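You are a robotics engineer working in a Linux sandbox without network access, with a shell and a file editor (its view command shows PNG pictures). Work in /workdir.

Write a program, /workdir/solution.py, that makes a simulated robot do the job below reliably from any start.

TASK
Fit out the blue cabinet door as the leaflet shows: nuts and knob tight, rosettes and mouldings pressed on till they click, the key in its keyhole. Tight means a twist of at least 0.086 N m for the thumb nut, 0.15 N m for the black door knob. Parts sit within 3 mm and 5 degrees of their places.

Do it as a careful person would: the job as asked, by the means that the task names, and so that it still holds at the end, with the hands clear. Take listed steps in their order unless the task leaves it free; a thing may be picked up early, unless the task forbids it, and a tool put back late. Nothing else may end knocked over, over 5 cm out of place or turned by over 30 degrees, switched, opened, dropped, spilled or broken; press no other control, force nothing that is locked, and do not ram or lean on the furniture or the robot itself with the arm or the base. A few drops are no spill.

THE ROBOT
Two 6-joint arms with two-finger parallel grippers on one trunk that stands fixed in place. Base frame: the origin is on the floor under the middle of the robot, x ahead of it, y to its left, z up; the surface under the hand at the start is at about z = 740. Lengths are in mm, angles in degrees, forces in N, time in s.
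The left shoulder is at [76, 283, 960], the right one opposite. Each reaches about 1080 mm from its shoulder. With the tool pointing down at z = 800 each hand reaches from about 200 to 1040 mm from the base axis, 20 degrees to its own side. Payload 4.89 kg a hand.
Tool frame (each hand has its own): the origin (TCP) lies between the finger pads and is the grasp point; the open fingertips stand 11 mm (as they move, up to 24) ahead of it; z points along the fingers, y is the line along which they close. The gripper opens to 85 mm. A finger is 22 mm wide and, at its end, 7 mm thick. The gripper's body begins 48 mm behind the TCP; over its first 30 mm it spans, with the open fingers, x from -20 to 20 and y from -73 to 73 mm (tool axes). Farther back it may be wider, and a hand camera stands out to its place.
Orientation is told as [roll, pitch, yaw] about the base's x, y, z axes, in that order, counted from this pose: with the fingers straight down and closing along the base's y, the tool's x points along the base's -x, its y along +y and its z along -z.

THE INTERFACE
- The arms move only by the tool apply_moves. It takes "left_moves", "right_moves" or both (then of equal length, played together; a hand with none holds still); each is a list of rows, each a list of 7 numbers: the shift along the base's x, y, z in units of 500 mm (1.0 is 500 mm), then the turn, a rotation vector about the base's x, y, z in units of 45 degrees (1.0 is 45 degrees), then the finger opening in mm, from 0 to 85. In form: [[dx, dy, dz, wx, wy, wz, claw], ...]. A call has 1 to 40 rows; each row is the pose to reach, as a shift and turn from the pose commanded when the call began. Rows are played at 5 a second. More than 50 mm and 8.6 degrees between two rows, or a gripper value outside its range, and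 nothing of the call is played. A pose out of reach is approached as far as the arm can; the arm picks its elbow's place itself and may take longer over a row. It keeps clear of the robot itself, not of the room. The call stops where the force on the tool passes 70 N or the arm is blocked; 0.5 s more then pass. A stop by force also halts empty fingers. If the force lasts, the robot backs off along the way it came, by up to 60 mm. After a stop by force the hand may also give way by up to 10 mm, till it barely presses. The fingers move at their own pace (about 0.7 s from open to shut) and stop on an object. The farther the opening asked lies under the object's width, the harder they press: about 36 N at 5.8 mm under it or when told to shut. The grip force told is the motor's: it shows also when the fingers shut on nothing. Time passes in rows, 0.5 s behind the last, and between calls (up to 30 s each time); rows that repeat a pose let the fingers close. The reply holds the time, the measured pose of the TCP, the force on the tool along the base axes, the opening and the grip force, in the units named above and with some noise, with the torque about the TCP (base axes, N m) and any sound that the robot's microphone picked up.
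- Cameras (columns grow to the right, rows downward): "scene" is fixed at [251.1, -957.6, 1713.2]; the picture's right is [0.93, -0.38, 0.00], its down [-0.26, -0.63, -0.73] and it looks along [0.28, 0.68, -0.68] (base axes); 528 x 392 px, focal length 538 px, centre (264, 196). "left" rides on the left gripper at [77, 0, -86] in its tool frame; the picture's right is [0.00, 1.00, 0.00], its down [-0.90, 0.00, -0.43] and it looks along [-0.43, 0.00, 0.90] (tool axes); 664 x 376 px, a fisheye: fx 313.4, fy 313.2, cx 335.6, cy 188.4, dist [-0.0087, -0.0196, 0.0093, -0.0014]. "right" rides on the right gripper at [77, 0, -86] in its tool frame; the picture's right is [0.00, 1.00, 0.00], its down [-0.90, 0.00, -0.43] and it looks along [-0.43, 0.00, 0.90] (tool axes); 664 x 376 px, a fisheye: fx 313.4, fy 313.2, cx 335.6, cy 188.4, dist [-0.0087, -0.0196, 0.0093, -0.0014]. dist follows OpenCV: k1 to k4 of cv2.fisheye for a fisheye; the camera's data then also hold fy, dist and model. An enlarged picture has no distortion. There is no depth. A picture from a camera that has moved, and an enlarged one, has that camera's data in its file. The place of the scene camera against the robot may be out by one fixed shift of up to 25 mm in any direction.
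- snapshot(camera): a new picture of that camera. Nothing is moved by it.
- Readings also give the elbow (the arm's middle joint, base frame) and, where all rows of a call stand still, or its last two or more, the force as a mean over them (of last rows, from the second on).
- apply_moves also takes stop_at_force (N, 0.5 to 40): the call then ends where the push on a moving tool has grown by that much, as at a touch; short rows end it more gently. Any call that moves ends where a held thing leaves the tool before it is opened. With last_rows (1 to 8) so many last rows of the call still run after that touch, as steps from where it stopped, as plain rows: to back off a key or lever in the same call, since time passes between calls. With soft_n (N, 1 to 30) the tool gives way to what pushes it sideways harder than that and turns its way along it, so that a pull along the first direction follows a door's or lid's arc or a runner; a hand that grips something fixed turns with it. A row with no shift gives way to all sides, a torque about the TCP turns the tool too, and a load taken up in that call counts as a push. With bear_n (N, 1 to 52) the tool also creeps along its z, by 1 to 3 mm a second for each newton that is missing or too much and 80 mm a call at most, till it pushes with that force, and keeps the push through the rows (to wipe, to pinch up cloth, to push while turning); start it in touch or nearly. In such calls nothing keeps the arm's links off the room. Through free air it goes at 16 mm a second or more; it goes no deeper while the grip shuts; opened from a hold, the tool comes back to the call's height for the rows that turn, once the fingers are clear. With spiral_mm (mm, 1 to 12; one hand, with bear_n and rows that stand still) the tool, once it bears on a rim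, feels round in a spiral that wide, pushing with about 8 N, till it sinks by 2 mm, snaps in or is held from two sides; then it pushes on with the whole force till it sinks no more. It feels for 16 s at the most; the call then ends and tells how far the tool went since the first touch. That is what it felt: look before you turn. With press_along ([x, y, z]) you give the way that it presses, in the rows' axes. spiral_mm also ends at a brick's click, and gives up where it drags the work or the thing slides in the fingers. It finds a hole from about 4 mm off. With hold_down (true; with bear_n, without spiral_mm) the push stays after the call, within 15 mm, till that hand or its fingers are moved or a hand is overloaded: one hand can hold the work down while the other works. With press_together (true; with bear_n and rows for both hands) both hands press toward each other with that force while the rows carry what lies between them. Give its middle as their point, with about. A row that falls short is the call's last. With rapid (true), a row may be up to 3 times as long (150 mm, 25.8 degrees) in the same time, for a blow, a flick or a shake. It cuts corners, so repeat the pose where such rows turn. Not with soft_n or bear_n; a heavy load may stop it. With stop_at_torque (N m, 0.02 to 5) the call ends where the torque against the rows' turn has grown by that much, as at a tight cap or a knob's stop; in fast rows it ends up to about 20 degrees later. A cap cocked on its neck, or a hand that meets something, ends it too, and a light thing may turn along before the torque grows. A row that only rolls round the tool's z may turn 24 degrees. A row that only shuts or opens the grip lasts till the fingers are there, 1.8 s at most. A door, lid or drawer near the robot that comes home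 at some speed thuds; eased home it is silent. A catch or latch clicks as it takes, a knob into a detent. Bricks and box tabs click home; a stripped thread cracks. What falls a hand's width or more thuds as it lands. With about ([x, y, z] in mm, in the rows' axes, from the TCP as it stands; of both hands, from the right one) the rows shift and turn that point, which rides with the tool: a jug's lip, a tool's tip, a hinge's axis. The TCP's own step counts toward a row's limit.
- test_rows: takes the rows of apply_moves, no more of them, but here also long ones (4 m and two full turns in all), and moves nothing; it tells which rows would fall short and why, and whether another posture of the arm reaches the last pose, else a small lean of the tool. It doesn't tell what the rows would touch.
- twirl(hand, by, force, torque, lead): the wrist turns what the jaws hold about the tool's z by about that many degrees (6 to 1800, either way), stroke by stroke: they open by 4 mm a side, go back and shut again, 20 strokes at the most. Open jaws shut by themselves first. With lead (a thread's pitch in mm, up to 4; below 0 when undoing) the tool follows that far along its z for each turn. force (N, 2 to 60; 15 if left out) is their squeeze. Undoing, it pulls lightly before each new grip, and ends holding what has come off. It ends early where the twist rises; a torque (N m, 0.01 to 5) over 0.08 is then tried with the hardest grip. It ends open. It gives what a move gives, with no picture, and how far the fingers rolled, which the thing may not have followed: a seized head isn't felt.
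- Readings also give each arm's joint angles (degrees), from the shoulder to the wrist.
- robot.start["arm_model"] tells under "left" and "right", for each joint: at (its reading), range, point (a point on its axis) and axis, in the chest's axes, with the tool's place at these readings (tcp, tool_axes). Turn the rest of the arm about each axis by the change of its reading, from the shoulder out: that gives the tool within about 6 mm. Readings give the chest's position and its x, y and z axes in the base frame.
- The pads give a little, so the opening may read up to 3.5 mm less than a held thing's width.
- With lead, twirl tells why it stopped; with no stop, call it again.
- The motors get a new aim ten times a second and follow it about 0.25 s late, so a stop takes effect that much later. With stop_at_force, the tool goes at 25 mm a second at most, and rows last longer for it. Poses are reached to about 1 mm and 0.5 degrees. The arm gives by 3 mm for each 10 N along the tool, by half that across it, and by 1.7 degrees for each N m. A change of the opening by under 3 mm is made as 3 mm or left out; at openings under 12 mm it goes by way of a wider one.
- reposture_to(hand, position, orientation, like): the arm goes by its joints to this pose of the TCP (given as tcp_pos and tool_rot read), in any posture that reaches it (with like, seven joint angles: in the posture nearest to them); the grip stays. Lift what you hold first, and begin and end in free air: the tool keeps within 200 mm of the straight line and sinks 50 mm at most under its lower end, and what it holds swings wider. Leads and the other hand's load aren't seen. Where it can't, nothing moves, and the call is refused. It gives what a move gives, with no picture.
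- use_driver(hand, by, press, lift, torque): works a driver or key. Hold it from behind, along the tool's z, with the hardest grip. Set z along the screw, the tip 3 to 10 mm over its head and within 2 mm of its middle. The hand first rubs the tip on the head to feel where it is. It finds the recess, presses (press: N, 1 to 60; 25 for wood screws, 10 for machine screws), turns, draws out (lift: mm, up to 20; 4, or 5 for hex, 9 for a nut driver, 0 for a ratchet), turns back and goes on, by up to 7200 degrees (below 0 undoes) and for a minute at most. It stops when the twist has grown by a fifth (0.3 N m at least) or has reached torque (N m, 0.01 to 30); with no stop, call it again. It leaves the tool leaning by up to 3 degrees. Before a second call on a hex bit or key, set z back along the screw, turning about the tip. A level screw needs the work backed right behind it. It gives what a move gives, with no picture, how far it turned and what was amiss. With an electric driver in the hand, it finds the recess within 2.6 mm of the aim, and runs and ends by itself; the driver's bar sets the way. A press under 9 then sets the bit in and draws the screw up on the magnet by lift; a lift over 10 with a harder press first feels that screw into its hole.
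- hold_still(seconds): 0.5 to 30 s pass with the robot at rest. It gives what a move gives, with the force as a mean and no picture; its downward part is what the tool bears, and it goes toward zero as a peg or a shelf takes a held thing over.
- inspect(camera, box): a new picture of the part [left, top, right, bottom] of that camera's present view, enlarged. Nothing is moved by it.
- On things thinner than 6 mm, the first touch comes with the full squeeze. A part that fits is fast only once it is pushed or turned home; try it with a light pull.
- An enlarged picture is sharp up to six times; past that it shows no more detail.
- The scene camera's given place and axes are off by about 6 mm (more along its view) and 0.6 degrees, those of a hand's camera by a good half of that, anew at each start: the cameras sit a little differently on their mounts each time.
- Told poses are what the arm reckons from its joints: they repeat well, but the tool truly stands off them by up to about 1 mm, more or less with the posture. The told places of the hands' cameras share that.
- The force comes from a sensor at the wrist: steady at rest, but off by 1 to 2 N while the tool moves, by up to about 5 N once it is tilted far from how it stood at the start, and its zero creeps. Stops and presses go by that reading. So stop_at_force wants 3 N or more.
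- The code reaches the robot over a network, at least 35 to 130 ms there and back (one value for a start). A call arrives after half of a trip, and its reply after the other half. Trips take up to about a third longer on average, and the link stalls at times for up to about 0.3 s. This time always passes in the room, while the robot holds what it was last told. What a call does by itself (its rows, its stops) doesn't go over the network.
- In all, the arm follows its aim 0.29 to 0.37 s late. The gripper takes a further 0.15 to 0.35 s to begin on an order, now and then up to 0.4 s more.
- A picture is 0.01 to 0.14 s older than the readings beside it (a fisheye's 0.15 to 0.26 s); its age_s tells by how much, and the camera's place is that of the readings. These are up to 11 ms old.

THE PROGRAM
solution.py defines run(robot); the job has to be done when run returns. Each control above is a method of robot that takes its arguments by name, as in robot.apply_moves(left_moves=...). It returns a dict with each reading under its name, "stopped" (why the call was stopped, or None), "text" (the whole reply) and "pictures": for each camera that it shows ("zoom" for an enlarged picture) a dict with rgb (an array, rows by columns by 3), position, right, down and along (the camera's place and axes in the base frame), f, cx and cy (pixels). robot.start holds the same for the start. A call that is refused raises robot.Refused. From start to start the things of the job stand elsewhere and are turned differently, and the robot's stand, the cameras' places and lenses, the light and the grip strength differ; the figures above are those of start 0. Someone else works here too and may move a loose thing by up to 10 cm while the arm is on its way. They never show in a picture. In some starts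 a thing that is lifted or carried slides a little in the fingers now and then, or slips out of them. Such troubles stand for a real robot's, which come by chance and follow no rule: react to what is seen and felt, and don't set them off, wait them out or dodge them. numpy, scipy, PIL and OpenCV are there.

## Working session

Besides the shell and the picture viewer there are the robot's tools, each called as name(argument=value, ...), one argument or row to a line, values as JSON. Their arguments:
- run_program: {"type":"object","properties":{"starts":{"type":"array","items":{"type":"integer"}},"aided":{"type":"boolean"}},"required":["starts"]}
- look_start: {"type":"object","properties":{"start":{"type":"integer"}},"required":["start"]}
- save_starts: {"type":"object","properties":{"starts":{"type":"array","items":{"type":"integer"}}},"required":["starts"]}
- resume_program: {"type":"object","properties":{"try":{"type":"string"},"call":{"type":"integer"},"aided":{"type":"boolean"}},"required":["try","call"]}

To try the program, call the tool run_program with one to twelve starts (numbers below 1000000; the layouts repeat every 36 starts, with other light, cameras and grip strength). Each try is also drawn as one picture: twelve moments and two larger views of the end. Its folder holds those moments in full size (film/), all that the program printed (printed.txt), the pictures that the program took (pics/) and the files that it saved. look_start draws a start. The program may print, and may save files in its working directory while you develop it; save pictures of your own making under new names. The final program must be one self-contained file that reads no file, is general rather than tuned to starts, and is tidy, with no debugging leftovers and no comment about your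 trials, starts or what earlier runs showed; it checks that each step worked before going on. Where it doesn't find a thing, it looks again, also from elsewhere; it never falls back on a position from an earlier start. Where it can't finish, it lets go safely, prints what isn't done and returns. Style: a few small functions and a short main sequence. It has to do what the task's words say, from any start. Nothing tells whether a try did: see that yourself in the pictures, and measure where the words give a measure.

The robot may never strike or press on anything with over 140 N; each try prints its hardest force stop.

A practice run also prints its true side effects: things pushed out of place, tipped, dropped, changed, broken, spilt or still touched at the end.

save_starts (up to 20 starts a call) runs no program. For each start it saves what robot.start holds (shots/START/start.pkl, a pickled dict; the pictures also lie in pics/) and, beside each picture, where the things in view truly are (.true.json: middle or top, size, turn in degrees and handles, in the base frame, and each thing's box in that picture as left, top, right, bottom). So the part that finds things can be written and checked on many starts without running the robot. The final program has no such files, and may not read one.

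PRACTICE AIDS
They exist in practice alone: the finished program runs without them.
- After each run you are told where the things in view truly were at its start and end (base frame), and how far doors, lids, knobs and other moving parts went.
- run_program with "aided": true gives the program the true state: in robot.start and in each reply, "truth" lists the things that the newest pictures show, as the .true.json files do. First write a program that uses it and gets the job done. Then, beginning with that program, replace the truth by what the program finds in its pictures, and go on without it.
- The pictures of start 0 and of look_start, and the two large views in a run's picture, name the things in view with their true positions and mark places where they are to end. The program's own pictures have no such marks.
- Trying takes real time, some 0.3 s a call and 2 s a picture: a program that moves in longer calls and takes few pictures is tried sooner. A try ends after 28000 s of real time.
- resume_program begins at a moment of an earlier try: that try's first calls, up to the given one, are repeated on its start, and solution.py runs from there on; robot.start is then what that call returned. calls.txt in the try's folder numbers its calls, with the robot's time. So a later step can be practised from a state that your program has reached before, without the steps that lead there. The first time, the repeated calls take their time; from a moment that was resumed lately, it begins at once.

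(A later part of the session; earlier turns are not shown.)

run_program(
  starts=[5,8,9,10,11,12,13,14,16,17,18,19],
)

```text
start 5: the program ran to its end; ended at 2142 s after 1163 calls; force stops 0; side effects: none; picture: runs/024_start5/film.png
truly, at the start (base frame, mm): brass hinge middle [557.0, 9.0, 746.0], turned -172.0 degrees; brass hinge middle [764.0, 464.0, 746.0], turned -106.0 degrees; knob backplate middle [577.0, 116.0, 744.0], turned 151.0 degrees; stencilled panel middle [466.0, -220.0, 749.0], turned -153.0 degrees; cabinet key middle [844.0, 280.0, 777.0], turned -65.0 degrees; thumb nut middle [454.0, 335.0, 750.0], turned -162.0 degrees; thumb nut middle [685.0, 212.0, 750.0], turned -53.0 degrees; thumb nut middle [717.0, 34.0, 750.0], turned 28.0 degrees; thumb nut middle [493.0, 178.0, 750.0], turned -113.0 degrees; black door knob middle [717.0, -77.0, 756.0], turned -168.0 degrees; carved rosette middle [979.0, 356.0, 748.0], turned 63.0 degrees; carved rosette middle [803.0, 134.0, 748.0], turned -95.0 degrees; carved rosette middle [895.0, 383.0, 748.0], turned 99.0 degrees; carved rosette middle [740.0, 346.0, 748.0], turned -59.0 degrees; long moulding middle [700.0, -351.0, 746.0], turned -80.0 degrees; long moulding middle [1033.0, -366.0, 746.0], turned -110.0 degrees
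truly, at the end (base frame, mm): brass hinge middle [823.0, 44.0, 778.0], turned -90.0 degrees; brass hinge middle [823.0, -125.0, 778.0], turned -89.0 degrees; knob backplate middle [624.0, -39.0, 776.0], turned 151.0 degrees; stencilled panel middle [719.0, -41.0, 776.0], turned -90.0 degrees; cabinet key middle [623.0, -99.0, 785.0], turned -87.0 degrees; thumb nut middle [817.0, -147.0, 790.0], turned -163.0 degrees; thumb nut middle [817.0, 67.0, 790.0], turned -54.0 degrees; thumb nut middle [817.0, -103.0, 790.0], turned 115.0 degrees; thumb nut middle [817.0, 23.0, 790.0], turned -113.0 degrees; black door knob middle [624.0, -40.0, 803.0], turned -166.0 degrees; carved rosette middle [656.0, -142.0, 780.0], turned 121.0 degrees; carved rosette middle [784.0, -142.0, 780.0], turned -5.0 degrees; carved rosette middle [784.0, 62.0, 780.0], turned 102.0 degrees; carved rosette middle [656.0, 62.0, 780.0], turned -105.0 degrees; long moulding middle [784.0, -40.0, 779.0], turned 90.0 degrees; long moulding middle [656.0, -40.0, 779.0], turned 90.0 degrees
fitted 18 MB 507 cpu 348

start 8: the program ran to its end; ended at 1210 s after 673 calls; force stops 0; side effects: none; picture: runs/024_start8/film.png
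truly, at the start (base frame, mm): brass hinge middle [958.0, 337.0, 746.0], turned 23.0 degrees; brass hinge middle [683.0, 186.0, 746.0], turned 156.0 degrees; knob backplate middle [789.0, 205.0, 744.0], turned 83.0 degrees; stencilled panel middle [592.0, -228.0, 749.0], turned 122.0 degrees; cabinet key middle [735.0, 289.0, 777.0], turned -119.0 degrees; thumb nut middle [618.0, 81.0, 750.0], turned -110.0 degrees; thumb nut middle [539.0, 74.0, 750.0], turned 131.0 degrees; thumb nut middle [1056.0, 310.0, 750.0], turned 94.0 degrees; thumb nut middle [580.0, 287.0, 750.0], turned 6.0 degrees; black door knob middle [513.0, 290.0, 756.0], turned 90.0 degrees; carved rosette middle [935.0, 185.0, 748.0], turned -130.0 degrees; carved rosette middle [687.0, 366.0, 748.0], turned 177.0 degrees; carved rosette middle [713.0, 414.0, 748.0], turned 67.0 degrees; carved rosette middle [859.0, 284.0, 748.0], turned 166.0 degrees; long moulding middle [914.0, 44.0, 746.0], turned 77.0 degrees; long moulding middle [810.0, -323.0, 746.0], turned 104.0 degrees
truly, at the end (base frame, mm): brass hinge middle [874.0, 45.0, 778.0], turned -89.0 degrees; brass hinge middle [874.0, -126.0, 778.0], turned -90.0 degrees; knob backplate middle [674.0, -40.0, 776.0], turned 83.0 degrees; stencilled panel middle [769.0, -39.0, 776.0], turned 90.0 degrees; cabinet key middle [673.0, -97.0, 785.0], turned -89.0 degrees; thumb nut middle [867.0, 23.0, 790.0], turned -110.0 degrees; thumb nut middle [867.0, -103.0, 790.0], turned 130.0 degrees; thumb nut middle [867.0, -147.0, 790.0], turned 89.0 degrees; thumb nut middle [867.0, 67.0, 790.0], turned 7.0 degrees; black door knob middle [674.0, -40.0, 803.0], turned 90.0 degrees; carved rosette middle [706.0, -142.0, 780.0], turned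 -81.0 degrees; carved rosette middle [834.0, 62.0, 780.0], turned 175.0 degrees; carved rosette middle [834.0, -142.0, 780.0], turned 31.0 degrees; carved rosette middle [706.0, 62.0, 780.0], turned 120.0 degrees; long moulding middle [834.0, -40.0, 779.0], turned 90.0 degrees; long moulding middle [706.0, -40.0, 779.0], turned 90.0 degrees
fitted 18 MB 520 cpu 104

start 9: the program ran to its end; ended at 2368 s after 1282 calls; force stops 0; side effects: none; picture: runs/024_start9/film.png
truly, at the start (base frame, mm): brass hinge middle [704.0, 245.0, 746.0], turned 2.0 degrees; brass hinge middle [785.0, 173.0, 746.0], turned -12.0 degrees; knob backplate middle [408.0, 289.0, 744.0], turned -28.0 degrees; stencilled panel middle [648.0, -335.0, 749.0], turned -97.0 degrees; cabinet key middle [831.0, 286.0, 777.0], turned -79.0 degrees; thumb nut middle [906.0, 347.0, 750.0], turned 5.0 degrees; thumb nut middle [394.0, 102.0, 750.0], turned -43.0 degrees; thumb nut middle [616.0, 220.0, 750.0], turned -169.0 degrees; thumb nut middle [678.0, 435.0, 750.0], turned 83.0 degrees; black door knob middle [857.0, 456.0, 756.0], turned 125.0 degrees; carved rosette middle [505.0, 65.0, 748.0], turned -61.0 degrees; carved rosette middle [814.0, 34.0, 748.0], turned 83.0 degrees; carved rosette middle [524.0, 300.0, 748.0], turned -101.0 degrees; carved rosette middle [649.0, 175.0, 748.0], turned -165.0 degrees; long moulding middle [835.0, -317.0, 746.0], turned 178.0 degrees; long moulding middle [454.0, -351.0, 746.0], turned 111.0 degrees
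truly, at the end (base frame, mm): brass hinge middle [774.0, 46.0, 778.0], turned -90.0 degrees; brass hinge middle [774.0, -125.0, 778.0], turned -90.0 degrees; knob backplate middle [574.0, -40.0, 776.0], turned -28.0 degrees; stencilled panel middle [671.0, -40.0, 776.0], turned -90.0 degrees; cabinet key middle [602.0, -56.0, 787.0], turned 44.0 degrees; thumb nut middle [767.0, -103.0, 790.0], turned 7.0 degrees; thumb nut middle [767.0, 67.0, 790.0], turned -42.0 degrees; thumb nut middle [767.0, 23.0, 790.0], turned -168.0 degrees; thumb nut middle [767.0, -147.0, 790.0], turned 141.0 degrees; black door knob middle [574.0, -40.0, 803.0], turned -144.0 degrees; carved rosette middle [734.0, -142.0, 780.0], turned -61.0 degrees; carved rosette middle [606.0, 62.0, 780.0], turned 32.0 degrees; carved rosette middle [734.0, 62.0, 780.0], turned -104.0 degrees; carved rosette middle [606.0, -142.0, 780.0], turned -74.0 degrees; long moulding middle [734.0, -40.0, 779.0], turned -90.0 degrees; long moulding middle [606.0, -40.0, 779.0], turned -90.0 degrees
fitted 17 MB 551 cpu 602

start 10: the program ran to its end; ended at 1248 s after 679 calls; force stops 0; side effects: none; picture: runs/024_start10/film.png
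truly, at the start (base frame, mm): brass hinge middle [379.0, 310.0, 746.0], turned 153.0 degrees; brass hinge middle [762.0, 480.0, 746.0], turned -107.0 degrees; knob backplate middle [643.0, 283.0, 744.0], turned 47.0 degrees; stencilled panel middle [399.0, -211.0, 749.0], turned -108.0 degrees; cabinet key middle [700.0, 376.0, 777.0], turned -82.0 degrees; thumb nut middle [549.0, 315.0, 750.0], turned 127.0 degrees; thumb nut middle [482.0, 387.0, 750.0], turned -124.0 degrees; thumb nut middle [708.0, 232.0, 750.0], turned -156.0 degrees; thumb nut middle [529.0, 472.0, 750.0], turned 68.0 degrees; black door knob middle [436.0, 22.0, 756.0], turned 30.0 degrees; carved rosette middle [719.0, -176.0, 748.0], turned -106.0 degrees; carved rosette middle [779.0, 240.0, 748.0], turned -141.0 degrees; carved rosette middle [923.0, 359.0, 748.0], turned 178.0 degrees; carved rosette middle [553.0, 209.0, 748.0], turned -136.0 degrees; long moulding middle [573.0, -308.0, 746.0], turned -77.0 degrees; long moulding middle [628.0, -339.0, 746.0], turned -91.0 degrees
truly, at the end (base frame, mm): brass hinge middle [724.0, 95.0, 778.0], turned -90.0 degrees; brass hinge middle [724.0, -76.0, 778.0], turned -90.0 degrees; knob backplate middle [523.0, 10.0, 776.0], turned 46.0 degrees; stencilled panel middle [620.0, 9.0, 776.0], turned -90.0 degrees; cabinet key middle [525.0, -47.0, 785.0], turned -92.0 degrees; thumb nut middle [717.0, -53.0, 790.0], turned 126.0 degrees; thumb nut middle [717.0, -97.0, 790.0], turned -123.0 degrees; thumb nut middle [717.0, 117.0, 790.0], turned -157.0 degrees; thumb nut middle [717.0, 73.0, 790.0], turned 70.0 degrees; black door knob middle [524.0, 10.0, 803.0], turned 30.0 degrees; carved rosette middle [556.0, -92.0, 780.0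], turned -119.0 degrees; carved rosette middle [684.0, -92.0, 780.0], turned -148.0 degrees; carved rosette middle [556.0, 112.0, 780.0], turned 131.0 degrees; carved rosette middle [684.0, 112.0, 780.0], turned -136.0 degrees; long moulding middle [684.0, 10.0, 779.0], turned -90.0 degrees; long moulding middle [556.0, 10.0, 779.0], turned 90.0 degrees
fitted 18 MB 538 cpu 106

start 11: the program ran to its end; ended at 1622 s after 815 calls; force stops 0; side effects: none; picture: runs/024_start11/film.png
truly, at the start (base frame, mm): brass hinge middle [922.0, 309.0, 746.0], turned 24.0 degrees; brass hinge middle [653.0, 337.0, 746.0], turned 100.0 degrees; knob backplate middle [682.0, -89.0, 744.0], turned -84.0 degrees; stencilled panel middle [546.0, -336.0, 749.0], turned 126.0 degrees; cabinet key middle [697.0, 224.0, 777.0], turned -68.0 degrees; thumb nut middle [667.0, -5.0, 750.0], turned -134.0 degrees; thumb nut middle [504.0, -69.0, 750.0], turned 151.0 degrees; thumb nut middle [765.0, 177.0, 750.0], turned 178.0 degrees; thumb nut middle [806.0, 225.0, 750.0], turned -89.0 degrees; black door knob middle [443.0, 75.0, 756.0], turned 46.0 degrees; carved rosette middle [626.0, 190.0, 748.0], turned -146.0 degrees; carved rosette middle [481.0, 166.0, 748.0], turned -36.0 degrees; carved rosette middle [818.0, 72.0, 748.0], turned 162.0 degrees; carved rosette middle [764.0, 450.0, 748.0], turned -64.0 degrees; long moulding middle [694.0, -373.0, 746.0], turned -99.0 degrees; long moulding middle [768.0, -323.0, 746.0], turned -104.0 degrees
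truly, at the end (base frame, mm): brass hinge middle [775.0, 46.0, 778.0], turned -90.0 degrees; brass hinge middle [774.0, -125.0, 778.0], turned -90.0 degrees; knob backplate middle [573.0, -40.0, 776.0], turned -130.0 degrees; stencilled panel middle [670.0, -40.0, 776.0], turned 90.0 degrees; cabinet key middle [574.0, -101.0, 785.0], turned -92.0 degrees; thumb nut middle [767.0, -147.0, 790.0], turned -135.0 degrees; thumb nut middle [767.0, -103.0, 790.0], turned 151.0 degrees; thumb nut middle [767.0, 67.0, 790.0], turned 178.0 degrees; thumb nut middle [767.0, 23.0, 790.0], turned -89.0 degrees; black door knob middle [574.0, -40.0, 803.0], turned 46.0 degrees; carved rosette middle [734.0, 62.0, 780.0], turned -150.0 degrees; carved rosette middle [734.0, -142.0, 780.0], turned -32.0 degrees; carved rosette middle [606.0, 62.0, 780.0], turned 104.0 degrees; carved rosette middle [606.0, -142.0, 780.0], turned -83.0 degrees; long moulding middle [606.0, -40.0, 779.0], turned 90.0 degrees; long moulding middle [734.0, -40.0, 779.0], turned 90.0 degrees
fitted 18 MB 417 cpu 208

start 12: the program ran to its end; ended at 925 s after 553 calls; force stops 0; side effects: none; picture: runs/024_start12/film.png
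truly, at the start (base frame, mm): brass hinge middle [453.0, 293.0, 746.0], turned 6.0 degrees; brass hinge middle [884.0, 379.0, 746.0], turned -79.0 degrees; knob backplate middle [480.0, 446.0, 744.0], turned 137.0 degrees; stencilled panel middle [512.0, -307.0, 749.0], turned 91.0 degrees; cabinet key middle [667.0, 416.0, 777.0], turned -74.0 degrees; thumb nut middle [405.0, 98.0, 750.0], turned 34.0 degrees; thumb nut middle [643.0, -15.0, 750.0], turned -69.0 degrees; thumb nut middle [594.0, 275.0, 750.0], turned -56.0 degrees; thumb nut middle [433.0, 229.0, 750.0], turned -104.0 degrees; black door knob middle [705.0, 213.0, 756.0], turned 68.0 degrees; carved rosette middle [697.0, 308.0, 748.0], turned -110.0 degrees; carved rosette middle [582.0, 323.0, 748.0], turned 122.0 degrees; carved rosette middle [645.0, 525.0, 748.0], turned -4.0 degrees; carved rosette middle [463.0, 104.0, 748.0], turned 170.0 degrees; long moulding middle [436.0, -66.0, 746.0], turned -83.0 degrees; long moulding middle [923.0, -260.0, 746.0], turned 101.0 degrees
truly, at the end (base frame, mm): brass hinge middle [724.0, 95.0, 778.0], turned -90.0 degrees; brass hinge middle [724.0, -75.0, 778.0], turned -90.0 degrees; knob backplate middle [524.0, 11.0, 776.0], turned 136.0 degrees; stencilled panel middle [620.0, 11.0, 776.0], turned 90.0 degrees; cabinet key middle [525.0, -50.0, 785.0], turned -93.0 degrees; thumb nut middle [717.0, 117.0, 790.0], turned 33.0 degrees; thumb nut middle [717.0, 73.0, 790.0], turned -69.0 degrees; thumb nut middle [717.0, -97.0, 790.0], turned -57.0 degrees; thumb nut middle [717.0, -53.0, 790.0], turned -104.0 degrees; black door knob middle [524.0, 10.0, 803.0], turned 68.0 degrees; carved rosette middle [556.0, 112.0, 780.0], turned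 -155.0 degrees; carved rosette middle [684.0, -92.0, 780.0], turned 122.0 degrees; carved rosette middle [556.0, -92.0, 780.0], turned 134.0 degrees; carved rosette middle [684.0, 112.0, 780.0], turned 168.0 degrees; long moulding middle [684.0, 10.0, 779.0], turned 90.0 degrees; long moulding middle [556.0, 10.0, 779.0], turned -90.0 degrees
fitted 18 MB 394 cpu 75

start 13: the program ran to its end; ended at 1260 s after 704 calls; force stops 0; side effects: none; picture: runs/024_start13/film.png
truly, at the start (base frame, mm): brass hinge middle [562.0, 18.0, 746.0], turned -74.0 degrees; brass hinge middle [520.0, 297.0, 746.0], turned -84.0 degrees; knob backplate middle [631.0, 198.0, 744.0], turned 31.0 degrees; stencilled panel middle [528.0, -263.0, 749.0], turned -53.0 degrees; cabinet key middle [795.0, 294.0, 777.0], turned -94.0 degrees; thumb nut middle [634.0, 336.0, 750.0], turned -152.0 degrees; thumb nut middle [903.0, 455.0, 750.0], turned 6.0 degrees; thumb nut middle [584.0, 253.0, 750.0], turned 100.0 degrees; thumb nut middle [572.0, 109.0, 750.0], turned 117.0 degrees; black door knob middle [866.0, -48.0, 756.0], turned -125.0 degrees; carved rosette middle [857.0, 21.0, 748.0], turned -10.0 degrees; carved rosette middle [839.0, 198.0, 748.0], turned 178.0 degrees; carved rosette middle [717.0, 395.0, 748.0], turned -32.0 degrees; carved rosette middle [936.0, 393.0, 748.0], turned 174.0 degrees; long moulding middle [924.0, -389.0, 746.0], turned -114.0 degrees; long moulding middle [725.0, -267.0, 746.0], turned -104.0 degrees
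truly, at the end (base frame, mm): brass hinge middle [824.0, -75.0, 778.0], turned -90.0 degrees; brass hinge middle [824.0, 95.0, 778.0], turned -90.0 degrees; knob backplate middle [623.0, 10.0, 776.0], turned 91.0 degrees; stencilled panel middle [720.0, 10.0, 776.0], turned -90.0 degrees; cabinet key middle [624.0, -50.0, 785.0], turned -90.0 degrees; thumb nut middle [817.0, -53.0, 790.0], turned -153.0 degrees; thumb nut middle [817.0, -97.0, 790.0], turned -19.0 degrees; thumb nut middle [817.0, 73.0, 790.0], turned 101.0 degrees; thumb nut middle [817.0, 117.0, 790.0], turned 117.0 degrees; black door knob middle [624.0, 10.0, 803.0], turned -125.0 degrees; carved rosette middle [656.0, -92.0, 780.0], turned 58.0 degrees; carved rosette middle [784.0, -92.0, 780.0], turned 150.0 degrees; carved rosette middle [784.0, 112.0, 780.0], turned -31.0 degrees; carved rosette middle [656.0, 112.0, 780.0], turned 122.0 degrees; long moulding middle [784.0, 10.0, 779.0], turned 90.0 degrees; long moulding middle [656.0, 10.0, 779.0], turned 90.0 degrees
fitted 18 MB 520 cpu 124

start 14: the program ran to its end; ended at 1673 s after 889 calls; force stops 0; side effects: none; picture: runs/024_start14/film.png
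truly, at the start (base frame, mm): brass hinge middle [602.0, -8.0, 746.0], turned 1.0 degrees; brass hinge middle [940.0, 353.0, 746.0], turned 12.0 degrees; knob backplate middle [541.0, 224.0, 744.0], turned 23.0 degrees; stencilled panel middle [392.0, -83.0, 749.0], turned -71.0 degrees; cabinet key middle [718.0, 400.0, 777.0], turned -99.0 degrees; thumb nut middle [704.0, 304.0, 750.0], turned 130.0 degrees; thumb nut middle [800.0, 412.0, 750.0], turned 172.0 degrees; thumb nut middle [676.0, 458.0, 750.0], turned -160.0 degrees; thumb nut middle [439.0, 380.0, 750.0], turned 22.0 degrees; black door knob middle [785.0, 227.0, 756.0], turned -3.0 degrees; carved rosette middle [675.0, 220.0, 748.0], turned 94.0 degrees; carved rosette middle [774.0, 61.0, 748.0], turned -135.0 degrees; carved rosette middle [538.0, 282.0, 748.0], turned 108.0 degrees; carved rosette middle [748.0, 174.0, 748.0], turned -129.0 degrees; long moulding middle [755.0, -250.0, 746.0], turned -89.0 degrees; long moulding middle [696.0, -331.0, 746.0], turned -90.0 degrees
truly, at the end (base frame, mm): brass hinge middle [723.0, 94.0, 778.0], turned -90.0 degrees; brass hinge middle [724.0, -75.0, 778.0], turned -90.0 degrees; knob backplate middle [524.0, 10.0, 776.0], turned 23.0 degrees; stencilled panel middle [621.0, 10.0, 776.0], turned -90.0 degrees; cabinet key middle [525.0, -46.0, 785.0], turned -91.0 degrees; thumb nut middle [717.0, -53.0, 790.0], turned 129.0 degrees; thumb nut middle [717.0, 73.0, 790.0], turned 171.0 degrees; thumb nut middle [717.0, -97.0, 790.0], turned -160.0 degrees; thumb nut middle [717.0, 117.0, 790.0], turned 22.0 degrees; black door knob middle [524.0, 10.0, 803.0], turned 1.0 degrees; carved rosette middle [684.0, -92.0, 780.0], turned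 99.0 degrees; carved rosette middle [556.0, -92.0, 780.0], turned -99.0 degrees; carved rosette middle [684.0, 112.0, 780.0], turned 109.0 degrees; carved rosette middle [556.0, 112.0, 780.0], turned 121.0 degrees; long moulding middle [684.0, 10.0, 779.0], turned -90.0 degrees; long moulding middle [556.0, 10.0, 779.0], turned 90.0 degrees
fitted 18 MB 395 cpu 245

start 16: the program ran to its end; ended at 1134 s after 627 calls; force stops 0; side effects: none; picture: runs/024_start16/film.png
truly, at the start (base frame, mm): brass hinge middle [715.0, 334.0, 746.0], turned -13.0 degrees; brass hinge middle [713.0, 537.0, 746.0], turned 157.0 degrees; knob backplate middle [943.0, 305.0, 744.0], turned -32.0 degrees; stencilled panel middle [612.0, -330.0, 749.0], turned 161.0 degrees; cabinet key middle [784.0, 419.0, 777.0], turned -113.0 degrees; thumb nut middle [495.0, 162.0, 750.0], turned -167.0 degrees; thumb nut middle [550.0, 134.0, 750.0], turned -135.0 degrees; thumb nut middle [678.0, 198.0, 750.0], turned 165.0 degrees; thumb nut middle [982.0, 480.0, 750.0], turned 155.0 degrees; black door knob middle [856.0, 229.0, 756.0], turned -42.0 degrees; carved rosette middle [821.0, 294.0, 748.0], turned -65.0 degrees; carved rosette middle [962.0, 417.0, 748.0], turned -160.0 degrees; carved rosette middle [796.0, 233.0, 748.0], turned 86.0 degrees; long moulding middle [793.0, -358.0, 746.0], turned 97.0 degrees; long moulding middle [892.0, -300.0, 746.0], turned -111.0 degrees; short moulding middle [906.0, -129.0, 746.0], turned -178.0 degrees
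truly, at the end (base frame, mm): brass hinge middle [874.0, 95.0, 778.0], turned -90.0 degrees; brass hinge middle [874.0, -75.0, 778.0], turned -90.0 degrees; knob backplate middle [674.0, 10.0, 776.0], turned -32.0 degrees; stencilled panel middle [770.0, 10.0, 776.0], turned 90.0 degrees; cabinet key middle [674.0, -46.0, 785.0], turned -93.0 degrees; thumb nut middle [867.0, 73.0, 790.0], turned -167.0 degrees; thumb nut middle [867.0, 117.0, 790.0], turned -136.0 degrees; thumb nut middle [867.0, -53.0, 790.0], turned 164.0 degrees; thumb nut middle [867.0, -97.0, 790.0], turned 122.0 degrees; black door knob middle [674.0, 10.0, 803.0], turned -41.0 degrees; carved rosette middle [834.0, 112.0, 780.0], turned -65.0 degrees; carved rosette middle [706.0, -92.0, 780.0], turned -115.0 degrees; carved rosette middle [706.0, 112.0, 780.0], turned 26.0 degrees; carved rosette middle [834.0, -92.0, 780.0], turned 3.0 degrees; long moulding middle [706.0, 10.0, 779.0], turned -90.0 degrees; long moulding middle [834.0, 10.0, 779.0], turned -90.0 degrees
fitted 18 MB 548 cpu 89

start 17: the program ran to its end; ended at 1599 s after 854 calls; force stops 0; side effects: none; picture: runs/024_start17/film.png
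truly, at the start (base frame, mm): brass hinge middle [458.0, -103.0, 746.0], turned -116.0 degrees; brass hinge middle [886.0, 413.0, 746.0], turned -175.0 degrees; knob backplate middle [758.0, -96.0, 744.0], turned 152.0 degrees; stencilled panel middle [403.0, -302.0, 749.0], turned 133.0 degrees; cabinet key middle [791.0, 289.0, 777.0], turned -95.0 degrees; thumb nut middle [787.0, 113.0, 750.0], turned 159.0 degrees; thumb nut middle [665.0, 220.0, 750.0], turned -176.0 degrees; thumb nut middle [570.0, 194.0, 750.0], turned 121.0 degrees; thumb nut middle [771.0, 193.0, 750.0], turned 3.0 degrees; black door knob middle [666.0, 504.0, 756.0], turned 85.0 degrees; carved rosette middle [479.0, 29.0, 748.0], turned 138.0 degrees; carved rosette middle [759.0, 25.0, 748.0], turned -169.0 degrees; carved rosette middle [688.0, 174.0, 748.0], turned -95.0 degrees; carved rosette middle [730.0, 424.0, 748.0], turned 120.0 degrees; long moulding middle [624.0, -327.0, 746.0], turned -80.0 degrees; long moulding middle [715.0, -319.0, 746.0], turned 87.0 degrees
truly, at the end (base frame, mm): brass hinge middle [723.0, 44.0, 778.0], turned -90.0 degrees; brass hinge middle [723.0, -125.0, 778.0], turned -90.0 degrees; knob backplate middle [524.0, -40.0, 776.0], turned 169.0 degrees; stencilled panel middle [620.0, -40.0, 776.0], turned 90.0 degrees; cabinet key middle [524.0, -99.0, 785.0], turned -93.0 degrees; thumb nut middle [717.0, -103.0, 790.0], turned 122.0 degrees; thumb nut middle [717.0, 67.0, 790.0], turned 120.0 degrees; thumb nut middle [717.0, -147.0, 790.0], turned 5.0 degrees; black door knob middle [524.0, -40.0, 803.0], turned 17.0 degrees; carved rosette middle [684.0, -142.0, 780.0], turned 141.0 degrees; carved rosette middle [556.0, 62.0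, 780.0], turned 150.0 degrees; carved rosette middle [684.0, 62.0, 780.0], turned -96.0 degrees; carved rosette middle [556.0, -142.0, 780.0], turned 139.0 degrees; long moulding middle [556.0, -40.0, 779.0], turned -90.0 degrees; long moulding middle [684.0, -40.0, 779.0], turned -90.0 degrees; short moulding middle [620.0, -142.0, 779.0], turned 91.0 degrees
fitted 18 MB 553 cpu 207

start 18: the program ran to its end; ended at 2962 s after 1507 calls; force stops 0; side effects: none; picture: runs/024_start18/film.png
truly, at the start (base frame, mm): brass hinge middle [889.0, 231.0, 746.0], turned -101.0 degrees; brass hinge middle [803.0, 474.0, 746.0], turned -155.0 degrees; knob backplate middle [606.0, 295.0, 744.0], turned 12.0 degrees; stencilled panel middle [446.0, -317.0, 749.0], turned -126.0 degrees; cabinet key middle [642.0, 231.0, 777.0], turned -85.0 degrees; thumb nut middle [603.0, 463.0, 750.0], turned -123.0 degrees; thumb nut middle [531.0, 360.0, 750.0], turned 115.0 degrees; thumb nut middle [540.0, 289.0, 750.0], turned -16.0 degrees; thumb nut middle [846.0, 370.0, 750.0], turned -114.0 degrees; black door knob middle [743.0, 390.0, 756.0], turned 178.0 degrees; carved rosette middle [530.0, 138.0, 748.0], turned -47.0 degrees; carved rosette middle [780.0, 165.0, 748.0], turned -2.0 degrees; carved rosette middle [809.0, 282.0, 748.0], turned -127.0 degrees; carved rosette middle [957.0, 241.0, 748.0], turned -91.0 degrees; long moulding middle [665.0, -375.0, 746.0], turned -66.0 degrees; long moulding middle [755.0, -388.0, 746.0], turned -104.0 degrees
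truly, at the end (base frame, mm): brass hinge middle [774.0, 46.0, 778.0], turned -90.0 degrees; brass hinge middle [774.0, -125.0, 778.0], turned -90.0 degrees; knob backplate middle [573.0, -40.0, 776.0], turned 26.0 degrees; stencilled panel middle [671.0, -40.0, 776.0], turned -90.0 degrees; cabinet key middle [574.0, -98.0, 785.0], turned -92.0 degrees; thumb nut middle [767.0, -147.0, 790.0], turned 143.0 degrees; thumb nut middle [767.0, 67.0, 790.0], turned 115.0 degrees; thumb nut middle [767.0, -103.0, 790.0], turned -16.0 degrees; thumb nut middle [767.0, 23.0, 790.0], turned -114.0 degrees; black door knob middle [574.0, -40.0, 803.0], turned 179.0 degrees; carved rosette middle [734.0, -142.0, 780.0], turned -47.0 degrees; carved rosette middle [734.0, 62.0, 780.0], turned -2.0 degrees; carved rosette middle [606.0, 62.0, 780.0], turned -165.0 degrees; carved rosette middle [606.0, -142.0, 780.0], turned -17.0 degrees; long moulding middle [734.0, -40.0, 779.0], turned -90.0 degrees; long moulding middle [606.0, -40.0, 779.0], turned 90.0 degrees
fitted 17 MB 503 cpu 529

start 19: the program ran to its end; ended at 2530 s after 1283 calls; force stops 0; side effects: none; picture: runs/024_start19/film.png
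truly, at the start (base frame, mm): brass hinge middle [536.0, -14.0, 746.0], turned -125.0 degrees; brass hinge middle [523.0, 170.0, 746.0], turned -162.0 degrees; knob backplate middle [852.0, -86.0, 744.0], turned 66.0 degrees; stencilled panel middle [630.0, -385.0, 749.0], turned -76.0 degrees; cabinet key middle [816.0, 276.0, 777.0], turned -123.0 degrees; thumb nut middle [612.0, 148.0, 750.0], turned -45.0 degrees; thumb nut middle [673.0, 283.0, 750.0], turned -144.0 degrees; thumb nut middle [896.0, 308.0, 750.0], turned -175.0 degrees; thumb nut middle [618.0, 474.0, 750.0], turned 150.0 degrees; black door knob middle [496.0, 354.0, 756.0], turned 102.0 degrees; carved rosette middle [700.0, 190.0, 748.0], turned 172.0 degrees; carved rosette middle [833.0, 190.0, 748.0], turned -43.0 degrees; carved rosette middle [562.0, 273.0, 748.0], turned 88.0 degrees; carved rosette middle [859.0, 68.0, 748.0], turned -22.0 degrees; long moulding middle [771.0, -318.0, 746.0], turned -90.0 degrees; long moulding middle [811.0, -330.0, 746.0], turned -93.0 degrees
truly, at the end (base frame, mm): brass hinge middle [824.0, -124.0, 778.0], turned -90.0 degrees; brass hinge middle [824.0, 45.0, 778.0], turned -90.0 degrees; knob backplate middle [624.0, -41.0, 776.0], turned 66.0 degrees; stencilled panel middle [721.0, -40.0, 776.0], turned -90.0 degrees; cabinet key middle [624.0, -100.0, 785.0], turned -89.0 degrees; thumb nut middle [817.0, -103.0, 790.0], turned -44.0 degrees; thumb nut middle [817.0, 23.0, 790.0], turned -145.0 degrees; thumb nut middle [817.0, 67.0, 790.0], turned -173.0 degrees; thumb nut middle [817.0, -147.0, 790.0], turned -154.0 degrees; black door knob middle [624.0, -40.0, 803.0], turned 102.0 degrees; carved rosette middle [656.0, -142.0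, 780.0], turned -149.0 degrees; carved rosette middle [656.0, 62.0, 780.0], turned -85.0 degrees; carved rosette middle [784.0, 62.0, 780.0], turned 87.0 degrees; carved rosette middle [784.0, -142.0, 780.0], turned -19.0 degrees; long moulding middle [784.0, -40.0, 779.0], turned -90.0 degrees; long moulding middle [656.0, -40.0, 779.0], turned -90.0 degrees
fitted 18 MB 552 cpu 424
```

```bash
cd /workdir/runs; for s in 5 8 9 10 11 12 13 14 16 17 18 19; do echo == $s; cut -c1-150 024_start$s/told.txt | sed 's/array//; s/ \+/ /g' | grep -v survey | head -${N:-26}; done | cut -c1-118
```

```text
== 5
[93 147s] the hinge is not in the fingers as it should be
[95 150s] search hinge
[121 207s] examine hinge [513. 55. 743.] (([513.3, 55.1, 743.2]), 'tilt 0 q 0.47')
[142 250s] drag hinge
[151 267s] search hinge
[175 307s] examine hinge [756. 447. 744.] (([756.2, 446.7, 743.2]), 'tilt 0 q 0.64')
[178 320s] drag hinge
[187 336s] search hinge
[211 374s] examine hinge [757. 447. 743.] (([756.4, 446.6, 743.2]), 'tilt 0 q 0.63')
[214 386s] drag hinge
[223 403s] search hinge
[247 439s] examine hinge [756. 446. 744.] (([756.3, 446.6, 743.2]), 'tilt 0 q 0.64')
[250 450s] drag hinge
[259 467s] search hinge
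[283 503s] examine hinge [755. 445. 744.] (([755.7, 445.4, 743.2]), 'tilt 0 q 0.63')
[286 514s] drag hinge
[295 531s] search hinge
[319 564s] examine hinge [756. 446. 744.] (([755.7, 445.5, 743.2]), 'tilt 0 q 0.66')
[322 574s] drag hinge
[331 590s] search hinge
[355 624s] examine hinge [756. 445. 744.] (([756. , 445.3, 743.2]), 'tilt 0 q 0.67')
[358 633s] drag hinge
[367 650s] search hinge
[391 685s] examine hinge [756. 445. 744.] (([756. , 445.6, 743.2]), 'tilt 0 q 0.66')
[394 695s] drag hinge
[403 712s] search hinge
== 8
[93 145s] put_down long moulding
[113 176s] examine long moulding [519. -40. 747.] (([519.7, -38.7, 746.7]), 'tilt 0 q 0.52')
[219 371s] put_down thumb nut
[239 404s] examine thumb nut [569. 10. 749.] (([569.3, 10.5, 748.5]), 'tilt 0 q 0.65')
[342 590s] put_down rosette
[363 623s] examine rosette [569. -90. 747.] (([570.2, -89.3, 747.2]), 'tilt 0 q 0.66')
[453 788s] put_down short moulding
[475 821s] examine short moulding [569. -90. 747.] (([569.1, -89.9, 746.7]), 'tilt 0 q 0.66')
[553 958s] examine key [734. 287. 779.] (([733.8, 288.5, 779.9]), 'tilt 5 q 0.49')
[565 981s] INJECTED drop of key at [707. 115. 891.]
[565 981s] search key
[591 1038s] examine key [694. 188. 744.] (([694.3, 188.5, 744.1]), 'tilt 90 q 0.62')
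[601 1062s] put_down key
[622 1098s] examine key [594. -15. 744.] (([593. , -14. , 744.1]), 'tilt 90 q 0.62')
[641 1144s] the key is not in the fingers as it should be
[644 1148s] search key
[671 1203s] examine key [672. -93. 788.] (([672.9, -96.4, 788.2]), 'tilt 6 q 0.51')
== 9
[97 147s] examine key holder [831. 285. 751.] (([831. , 285.1, 750.9]), 'tilt 0 q 0.62')
[106 172s] put_down rosette
[126 204s] examine rosette [470. -40. 747.] (([471.8, -40.8, 747.2]), 'tilt 0 q 0.73')
[228 378s] put_down thumb nut
[249 411s] examine thumb nut [470. -90. 749.] (([470.7, -90.5, 748.5]), 'tilt 0 q 0.69')
[296 499s] put_down knob
[317 536s] examine knob [495. -90. 755.] (([496.4, -90.2, 755.5]), 'tilt 0 q 0.64')
[533 914s] examine key [831. 286. 779.] (([830.9, 285.7, 779.8]), 'tilt 5 q 0.46')
[546 944s] INJECTED drop of key at [574. -98. 891.]
[546 944s] search key
[714 1345s] examine key [874. -91. 752.] False
[727 1370s] examine key [873. -75. 753.] False
[740 1395s] examine key [873. -62. 754.] False
[753 1422s] examine key [ 872. -105. 755.] False
[846 1667s] examine key [873. 110. 752.] False
[859 1693s] examine key [874. 129. 751.] False
[872 1720s] examine key [874. 142. 751.] False
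[885 1747s] examine key [874. 91. 752.] False
[986 1978s] examine key [1077. -294. 748.] False
[998 1990s] examine key [1075. -275. 750.] False
[1010 2002s] examine key [1076. -313. 748.] (([1054. , -285.8, 777.8]), 'tilt 85 q 0.59')
[1010 2002s] a key cannot be reached
[1022 2015s] examine key [1054. -286. 778.] (([1076.4, -291.8, 749.2]), 'tilt 75 q 0.40')
[1022 2015s] a key cannot be reached
[1034 2032s] examine key [1076. -292. 749.] False
[1034 2032s] search key
== 10
[94 152s] put_down short moulding
[113 183s] examine short moulding [420. -41. 747.] (([420.1, -40.7, 746.7]), 'tilt 0 q 0.62')
[403 679s] the short moulding is not in the fingers as it should be
[405 683s] search short moulding
[430 731s] examine short moulding [ 738. -197. 747.] (([ 737.7, -196.7, 746.7]), 'tilt 0 q 0.65')
[510 889s] examine key [701. 374. 779.] (([700.5, 375.3, 780.2]), 'tilt 5 q 0.52')
[523 918s] INJECTED drop of key at [621. 182. 891.]
[523 918s] search key
[548 968s] examine key [603. 240. 744.] (([603.5, 240.3, 744.2]), 'tilt 90 q 0.58')
[558 992s] the left arm was stopped in row 3 (left hand): the held thing left the tool; the commanded pose is now the 
[561 996s] search key
[586 1044s] examine key [602. 257. 744.] (([602.3, 257.2, 743.5]), 'tilt 89 q 0.59')
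[604 1095s] the key does not go on
[605 1097s] put_down key
[626 1135s] examine key [445. 9. 744.] (([443.1, 10. , 744.2]), 'tilt 90 q 0.63')
[645 1178s] the key is not in the fingers as it should be
[648 1182s] search key
[676 1237s] examine key [525. -46. 788.] (([525.1, -47.4, 788.2]), 'tilt 5 q 0.54')
== 11
[87 140s] drag short moulding
[96 158s] search short moulding
[121 212s] examine short moulding [806. -75. 747.] (([805.9, -74.8, 746.7]), 'tilt 0 q 0.41')
[124 227s] drag short moulding
[132 244s] search short moulding
[157 296s] examine short moulding [814. -74. 747.] (([813.4, -74. , 746.7]), 'tilt 0 q 0.53')
[393 708s] put_down rosette
[414 744s] examine rosette [470. -40. 747.] (([470.7, -40. , 747.2]), 'tilt 0 q 0.82')
[468 851s] put_down short moulding
[472 862s] the right arm was stopped in row 2 (right hand): the held thing left the tool; the commanded pose is now th
[475 867s] search short moulding
[500 916s] examine short moulding [472. -46. 747.] (([471.2, -45.8, 746.7]), 'tilt 0 q 0.64')
[583 1085s] examine key [698. 223. 779.] (([697.2, 223.3, 780. ]), 'tilt 5 q 0.56')
[596 1115s] INJECTED drop of key at [574. -98. 891.]
[596 1115s] search key
[622 1170s] examine key [534. -82. 743.] (([534.4, -82.3, 744.2]), 'tilt 90 q 0.58')
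[625 1180s] drag key
[633 1197s] search key
[658 1246s] examine key [521. -74. 744.] (([521.5, -73.7, 744.2]), 'tilt 90 q 0.63')
[663 1262s] drag key
[671 1278s] search key
[697 1341s] examine key [518. -66. 744.] (([518. , -66.1, 744.2]), 'tilt 89 q 0.60')
[708 1370s] the left arm was stopped in row 4 (left hand): the held thing left the tool; the commanded pose is now the
[710 1373s] search key
[736 1434s] examine key [515. -62. 743.] (([515.2, -61.5, 744.1]), 'tilt 90 q 0.59')
[747 1462s] put_down key
== 12
[322 499s] put_down rosette
[342 531s] examine rosette [420. 60. 747.] (([421.1, 61.1, 747.2]), 'tilt 0 q 0.58')
[463 740s] examine key [668. 415. 779.] (([667.2, 415.6, 780. ]), 'tilt 5 q 0.40')
[476 768s] INJECTED drop of key at [629. 288. 891.]
[476 768s] search key
[501 813s] examine key [687. 360. 743.] (([686.7, 359.6, 744.2]), 'tilt 90 q 0.59')
[519 855s] the key is not in the fingers as it should be
[522 859s] search key
[550 914s] examine key [525. -50. 788.] (([525.2, -50.6, 788.2]), 'tilt 4 q 0.52')
== 13
[93 146s] put_down short moulding
[112 175s] examine short moulding [520. -65. 747.] (([520.7, -66.5, 746.7]), 'tilt 0 q 0.66')
[215 352s] put_down thumb nut
[236 386s] examine thumb nut [520. 10. 749.] (([519.2, 9.4, 748.5]), 'tilt 0 q 0.68')
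[504 860s] examine key [796. 292. 779.] (([795.3, 292.8, 779.7]), 'tilt 5 q 0.49')
[516 884s] INJECTED drop of key at [700. 102. 891.]
[516 884s] search key
[544 940s] examine key [769. 179. 744.] (([768.6, 179.2, 744.2]), 'tilt 90 q 0.53')
[548 953s] drag key
[556 969s] search key
[581 1017s] examine key [780. 190. 744.] (([780. , 190.3, 744.2]), 'tilt 89 q 0.59')
[584 1026s] drag key
[592 1042s] search key
[617 1091s] examine key [786. 192. 744.] (([785.6, 192.5, 744. ]), 'tilt 90 q 0.58')
[620 1100s] drag key
[628 1115s] search key
[654 1168s] examine key [792. 195. 744.] (([791.7, 194.7, 744.1]), 'tilt 90 q 0.66')
[663 1187s] put_down key
[683 1220s] examine key [495. 10. 744.] (([495.6, 8.6, 744.2]), 'tilt 90 q 0.64')
== 14
[100 155s] the left arm was stopped in row 3 (left hand): the held thing left the tool; the commanded pose is now the 
[102 158s] search hinge
[127 208s] examine hinge [764. 92. 744.] (([764.1, 92.4, 743.2]), 'tilt 0 q 0.40')
[266 442s] the knob is not in the fingers as it should be
[268 446s] search knob
[293 498s] examine knob [832. 263. 756.] (([832.3, 262.4, 755.5]), 'tilt 0 q 0.63')
[380 649s] the rosette is not in the fingers as it should be
[396 676s] examine rosette [807. 41. 747.] (([806.1, 42.1, 747.2]), 'tilt 0 q 0.65')
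[534 916s] examine key [718. 399. 779.] (([717.8, 399.7, 780. ]), 'tilt 6 q 0.43')
[546 941s] INJECTED drop of key at [523. -48. 891.]
[546 941s] search key
[573 996s] examine key [592. 9. 776.] (([592.1, 9.5, 776.1]), 'tilt 90 q 0.60')
[576 1006s] drag key
[585 1022s] search key
[610 1072s] examine key [592. 4. 776.] (([591.8, 4.6, 775.3]), 'tilt 90 q 0.57')
[613 1082s] drag key
[622 1098s] search key
[647 1142s] examine key [601. 3. 776.] (([600.8, 3.5, 776.1]), 'tilt 90 q 0.54')
[657 1166s] the key is not in the fingers as it should be
[659 1169s] search key
[685 1218s] examine key [597. 4. 776.] (([597.1, 4.3, 776.1]), 'tilt 91 q 0.55')
[694 1239s] the key is not in the fingers as it should be
[696 1243s] search key
[722 1293s] examine key [595. 5. 776.] (([595.1, 5.3, 776.2]), 'tilt 90 q 0.58')
[730 1317s] something is in the way of the right hand
[733 1321s] search key
== 16
[94 156s] put_down rosette
[115 189s] examine rosette [570. 10. 747.] (([569.6, 11.1, 747.2]), 'tilt 0 q 0.66')
[125 218s] put_down short moulding
[144 249s] examine short moulding [570. -40. 747.] (([569.9, -40.2, 746.7]), 'tilt 0 q 0.62')
[172 306s] put_down hinge
[193 340s] examine hinge [595. 85. 743.] (([595.4, 86.3, 743.2]), 'tilt 0 q 0.63')
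[279 493s] put_down thumb nut
[300 526s] examine thumb nut [570. 60. 749.] (([568.9, 60.5, 748.5]), 'tilt 0 q 0.70')
[565 995s] examine key [783. 418. 779.] (([783.9, 418.7, 780.1]), 'tilt 5 q 0.52')
[577 1020s] INJECTED drop of key at [754. 290. 890.]
[577 1020s] search key
[603 1070s] examine key [777. 323. 744.] (([777.6, 322.6, 744.2]), 'tilt 90 q 0.63')
== 17
[93 145s] the right arm was stopped in row 4 (right hand): the held thing left the tool; the commanded pose is now the
[93 145s] search backplate
[118 196s] examine backplate [757. -99. 744.] (([757.3, -98.5, 744. ]), 'tilt 0 q 0.58')
[128 227s] put_down backplate
[148 259s] examine backplate [421. -15. 744.] (([419.4, -14.8, 744. ]), 'tilt 0 q 0.65')
[158 287s] put_down rosette
[177 318s] examine rosette [371. -65. 747.] (([370.4, -64.3, 747.2]), 'tilt 0 q 0.65')
[243 436s] the left arm was stopped in row 4 (left hand): the held thing left the tool; the commanded pose is now the 
[243 436s] search thumb nut
[268 489s] examine thumb nut [771. 194. 749.] (([771. , 194.3, 748.5]), 'tilt 0 q 0.69')
[295 534s] the left arm was stopped in row 4 (left hand): the held thing left the tool; the commanded pose is now the 
[295 534s] search thumb nut
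[320 582s] examine thumb nut [651. 150. 749.] (([651.5, 150.5, 749.5]), 'tilt 85 q 0.64')
[330 606s] put_down thumb nut
[350 638s] examine thumb nut [ 421. -115. 749.] (([ 421.3, -115.4, 748.5]), 'tilt 0 q 0.58')
[415 748s] put_down knob
[436 783s] examine knob [446. -40. 755.] (([446.5, -39.2, 755.5]), 'tilt 0 q 0.56')
[543 956s] put_down rosette
[564 991s] examine rosette [421. -40. 747.] (([420.4, -39.7, 747.2]), 'tilt 0 q 0.75')
[640 1138s] the right arm was stopped in row 4 (right hand): the held thing left the tool; the commanded pose is now t
[640 1138s] search long moulding
[665 1185s] examine long moulding [ 614. -327. 747.] (([ 613.9, -327.3, 746.7]), 'tilt 0 q 0.51')
[727 1305s] examine key [791. 287. 779.] (([791.2, 288.5, 779.9]), 'tilt 5 q 0.53')
[739 1331s] INJECTED drop of key at [525. -98. 891.]
[739 1331s] search key
[765 1391s] examine key [535. -79. 781.] (([535.6, -79.6, 781.5]), 'tilt 105 q 0.61')
== 18
[112 172s] put_down hinge
[133 205s] examine hinge [471. -40. 743.] (([471. , -40.1, 743.2]), 'tilt 0 q 0.47')
[215 341s] put_down thumb nut
[236 374s] examine thumb nut [471. -40. 749.] (([470.7, -40. , 748.5]), 'tilt 0 q 0.52')
[380 608s] put_down rosette
[401 641s] examine rosette [471. -40. 747.] (([471.9, -40.2, 747.2]), 'tilt 0 q 0.52')
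[524 855s] examine key [643. 231. 779.] (([642.8, 231.1, 780. ]), 'tilt 5 q 0.51')
[537 885s] INJECTED drop of key at [576. -99. 891.]
[537 885s] search key
[562 931s] examine key [628. -24. 781.] (([627.5, -23.4, 780.6]), 'tilt 102 q 0.43')
[567 946s] drag key
[576 963s] search key
[602 1013s] examine key [635. -21. 775.] (([635.4, -20.6, 776.2]), 'tilt 90 q 0.39')
[607 1030s] drag key
[615 1045s] search key
[641 1095s] examine key [640. -19. 775.] (([640.1, -18.7, 776.2]), 'tilt 90 q 0.41')
[646 1110s] drag key
[654 1124s] search key
[680 1174s] examine key [641. -18. 775.] (([640.6, -18.1, 776.1]), 'tilt 90 q 0.43')
[685 1188s] drag key
[693 1202s] search key
[719 1254s] examine key [641. -18. 775.] (([640.9, -17.3, 775.3]), 'tilt 90 q 0.42')
[722 1267s] drag key
[730 1282s] search key
[755 1334s] examine key [642. -17. 775.] (([641.9, -16.9, 776.1]), 'tilt 90 q 0.39')
[759 1350s] drag key
== 19
[93 152s] put_down backplate
[112 180s] examine backplate [495. -90. 744.] (([494.7, -88.6, 744. ]), 'tilt 0 q 0.71')
[123 213s] put_down rosette
[143 246s] examine rosette [ 545. -114. 747.] (([ 544.6, -113.1, 747.2]), 'tilt 0 q 0.68')
[152 270s] put_down short moulding
[171 298s] examine short moulding [ 520. -165. 747.] (([ 518.3, -163.6, 746.7]), 'tilt 0 q 0.62')
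[276 491s] put_down thumb nut
[297 524s] examine thumb nut [520. -40. 749.] (([519.1, -38.7, 748.5]), 'tilt 0 q 0.64')
[576 1033s] examine key [814. 275. 779.] (([814.7, 275.7, 780. ]), 'tilt 5 q 0.53')
[588 1057s] INJECTED drop of key at [624. -98. 891.]
[588 1057s] search key
[615 1111s] examine key [675. -25. 783.] (([676.2, -26. , 782.2]), 'tilt 77 q 0.53')
[618 1123s] drag key
[626 1139s] search key
[650 1181s] examine key [677. -26. 782.] (([677.7, -26.1, 781.9]), 'tilt 78 q 0.48')
[654 1198s] drag key
[662 1213s] search key
[687 1258s] examine key [685. -24. 776.] (([685.4, -23.6, 776.1]), 'tilt 90 q 0.49')
[691 1273s] drag key
[699 1289s] search key
[726 1346s] examine key [703. -12. 775.] (([703.2, -12. , 776.1]), 'tilt 90 q 0.54')
[731 1365s] drag key
[740 1382s] search key
[766 1435s] examine key [705. -11. 775.] (([705.4, -10.6, 776.2]), 'tilt 90 q 0.47')
[769 1445s] drag key
[778 1462s] search key
```

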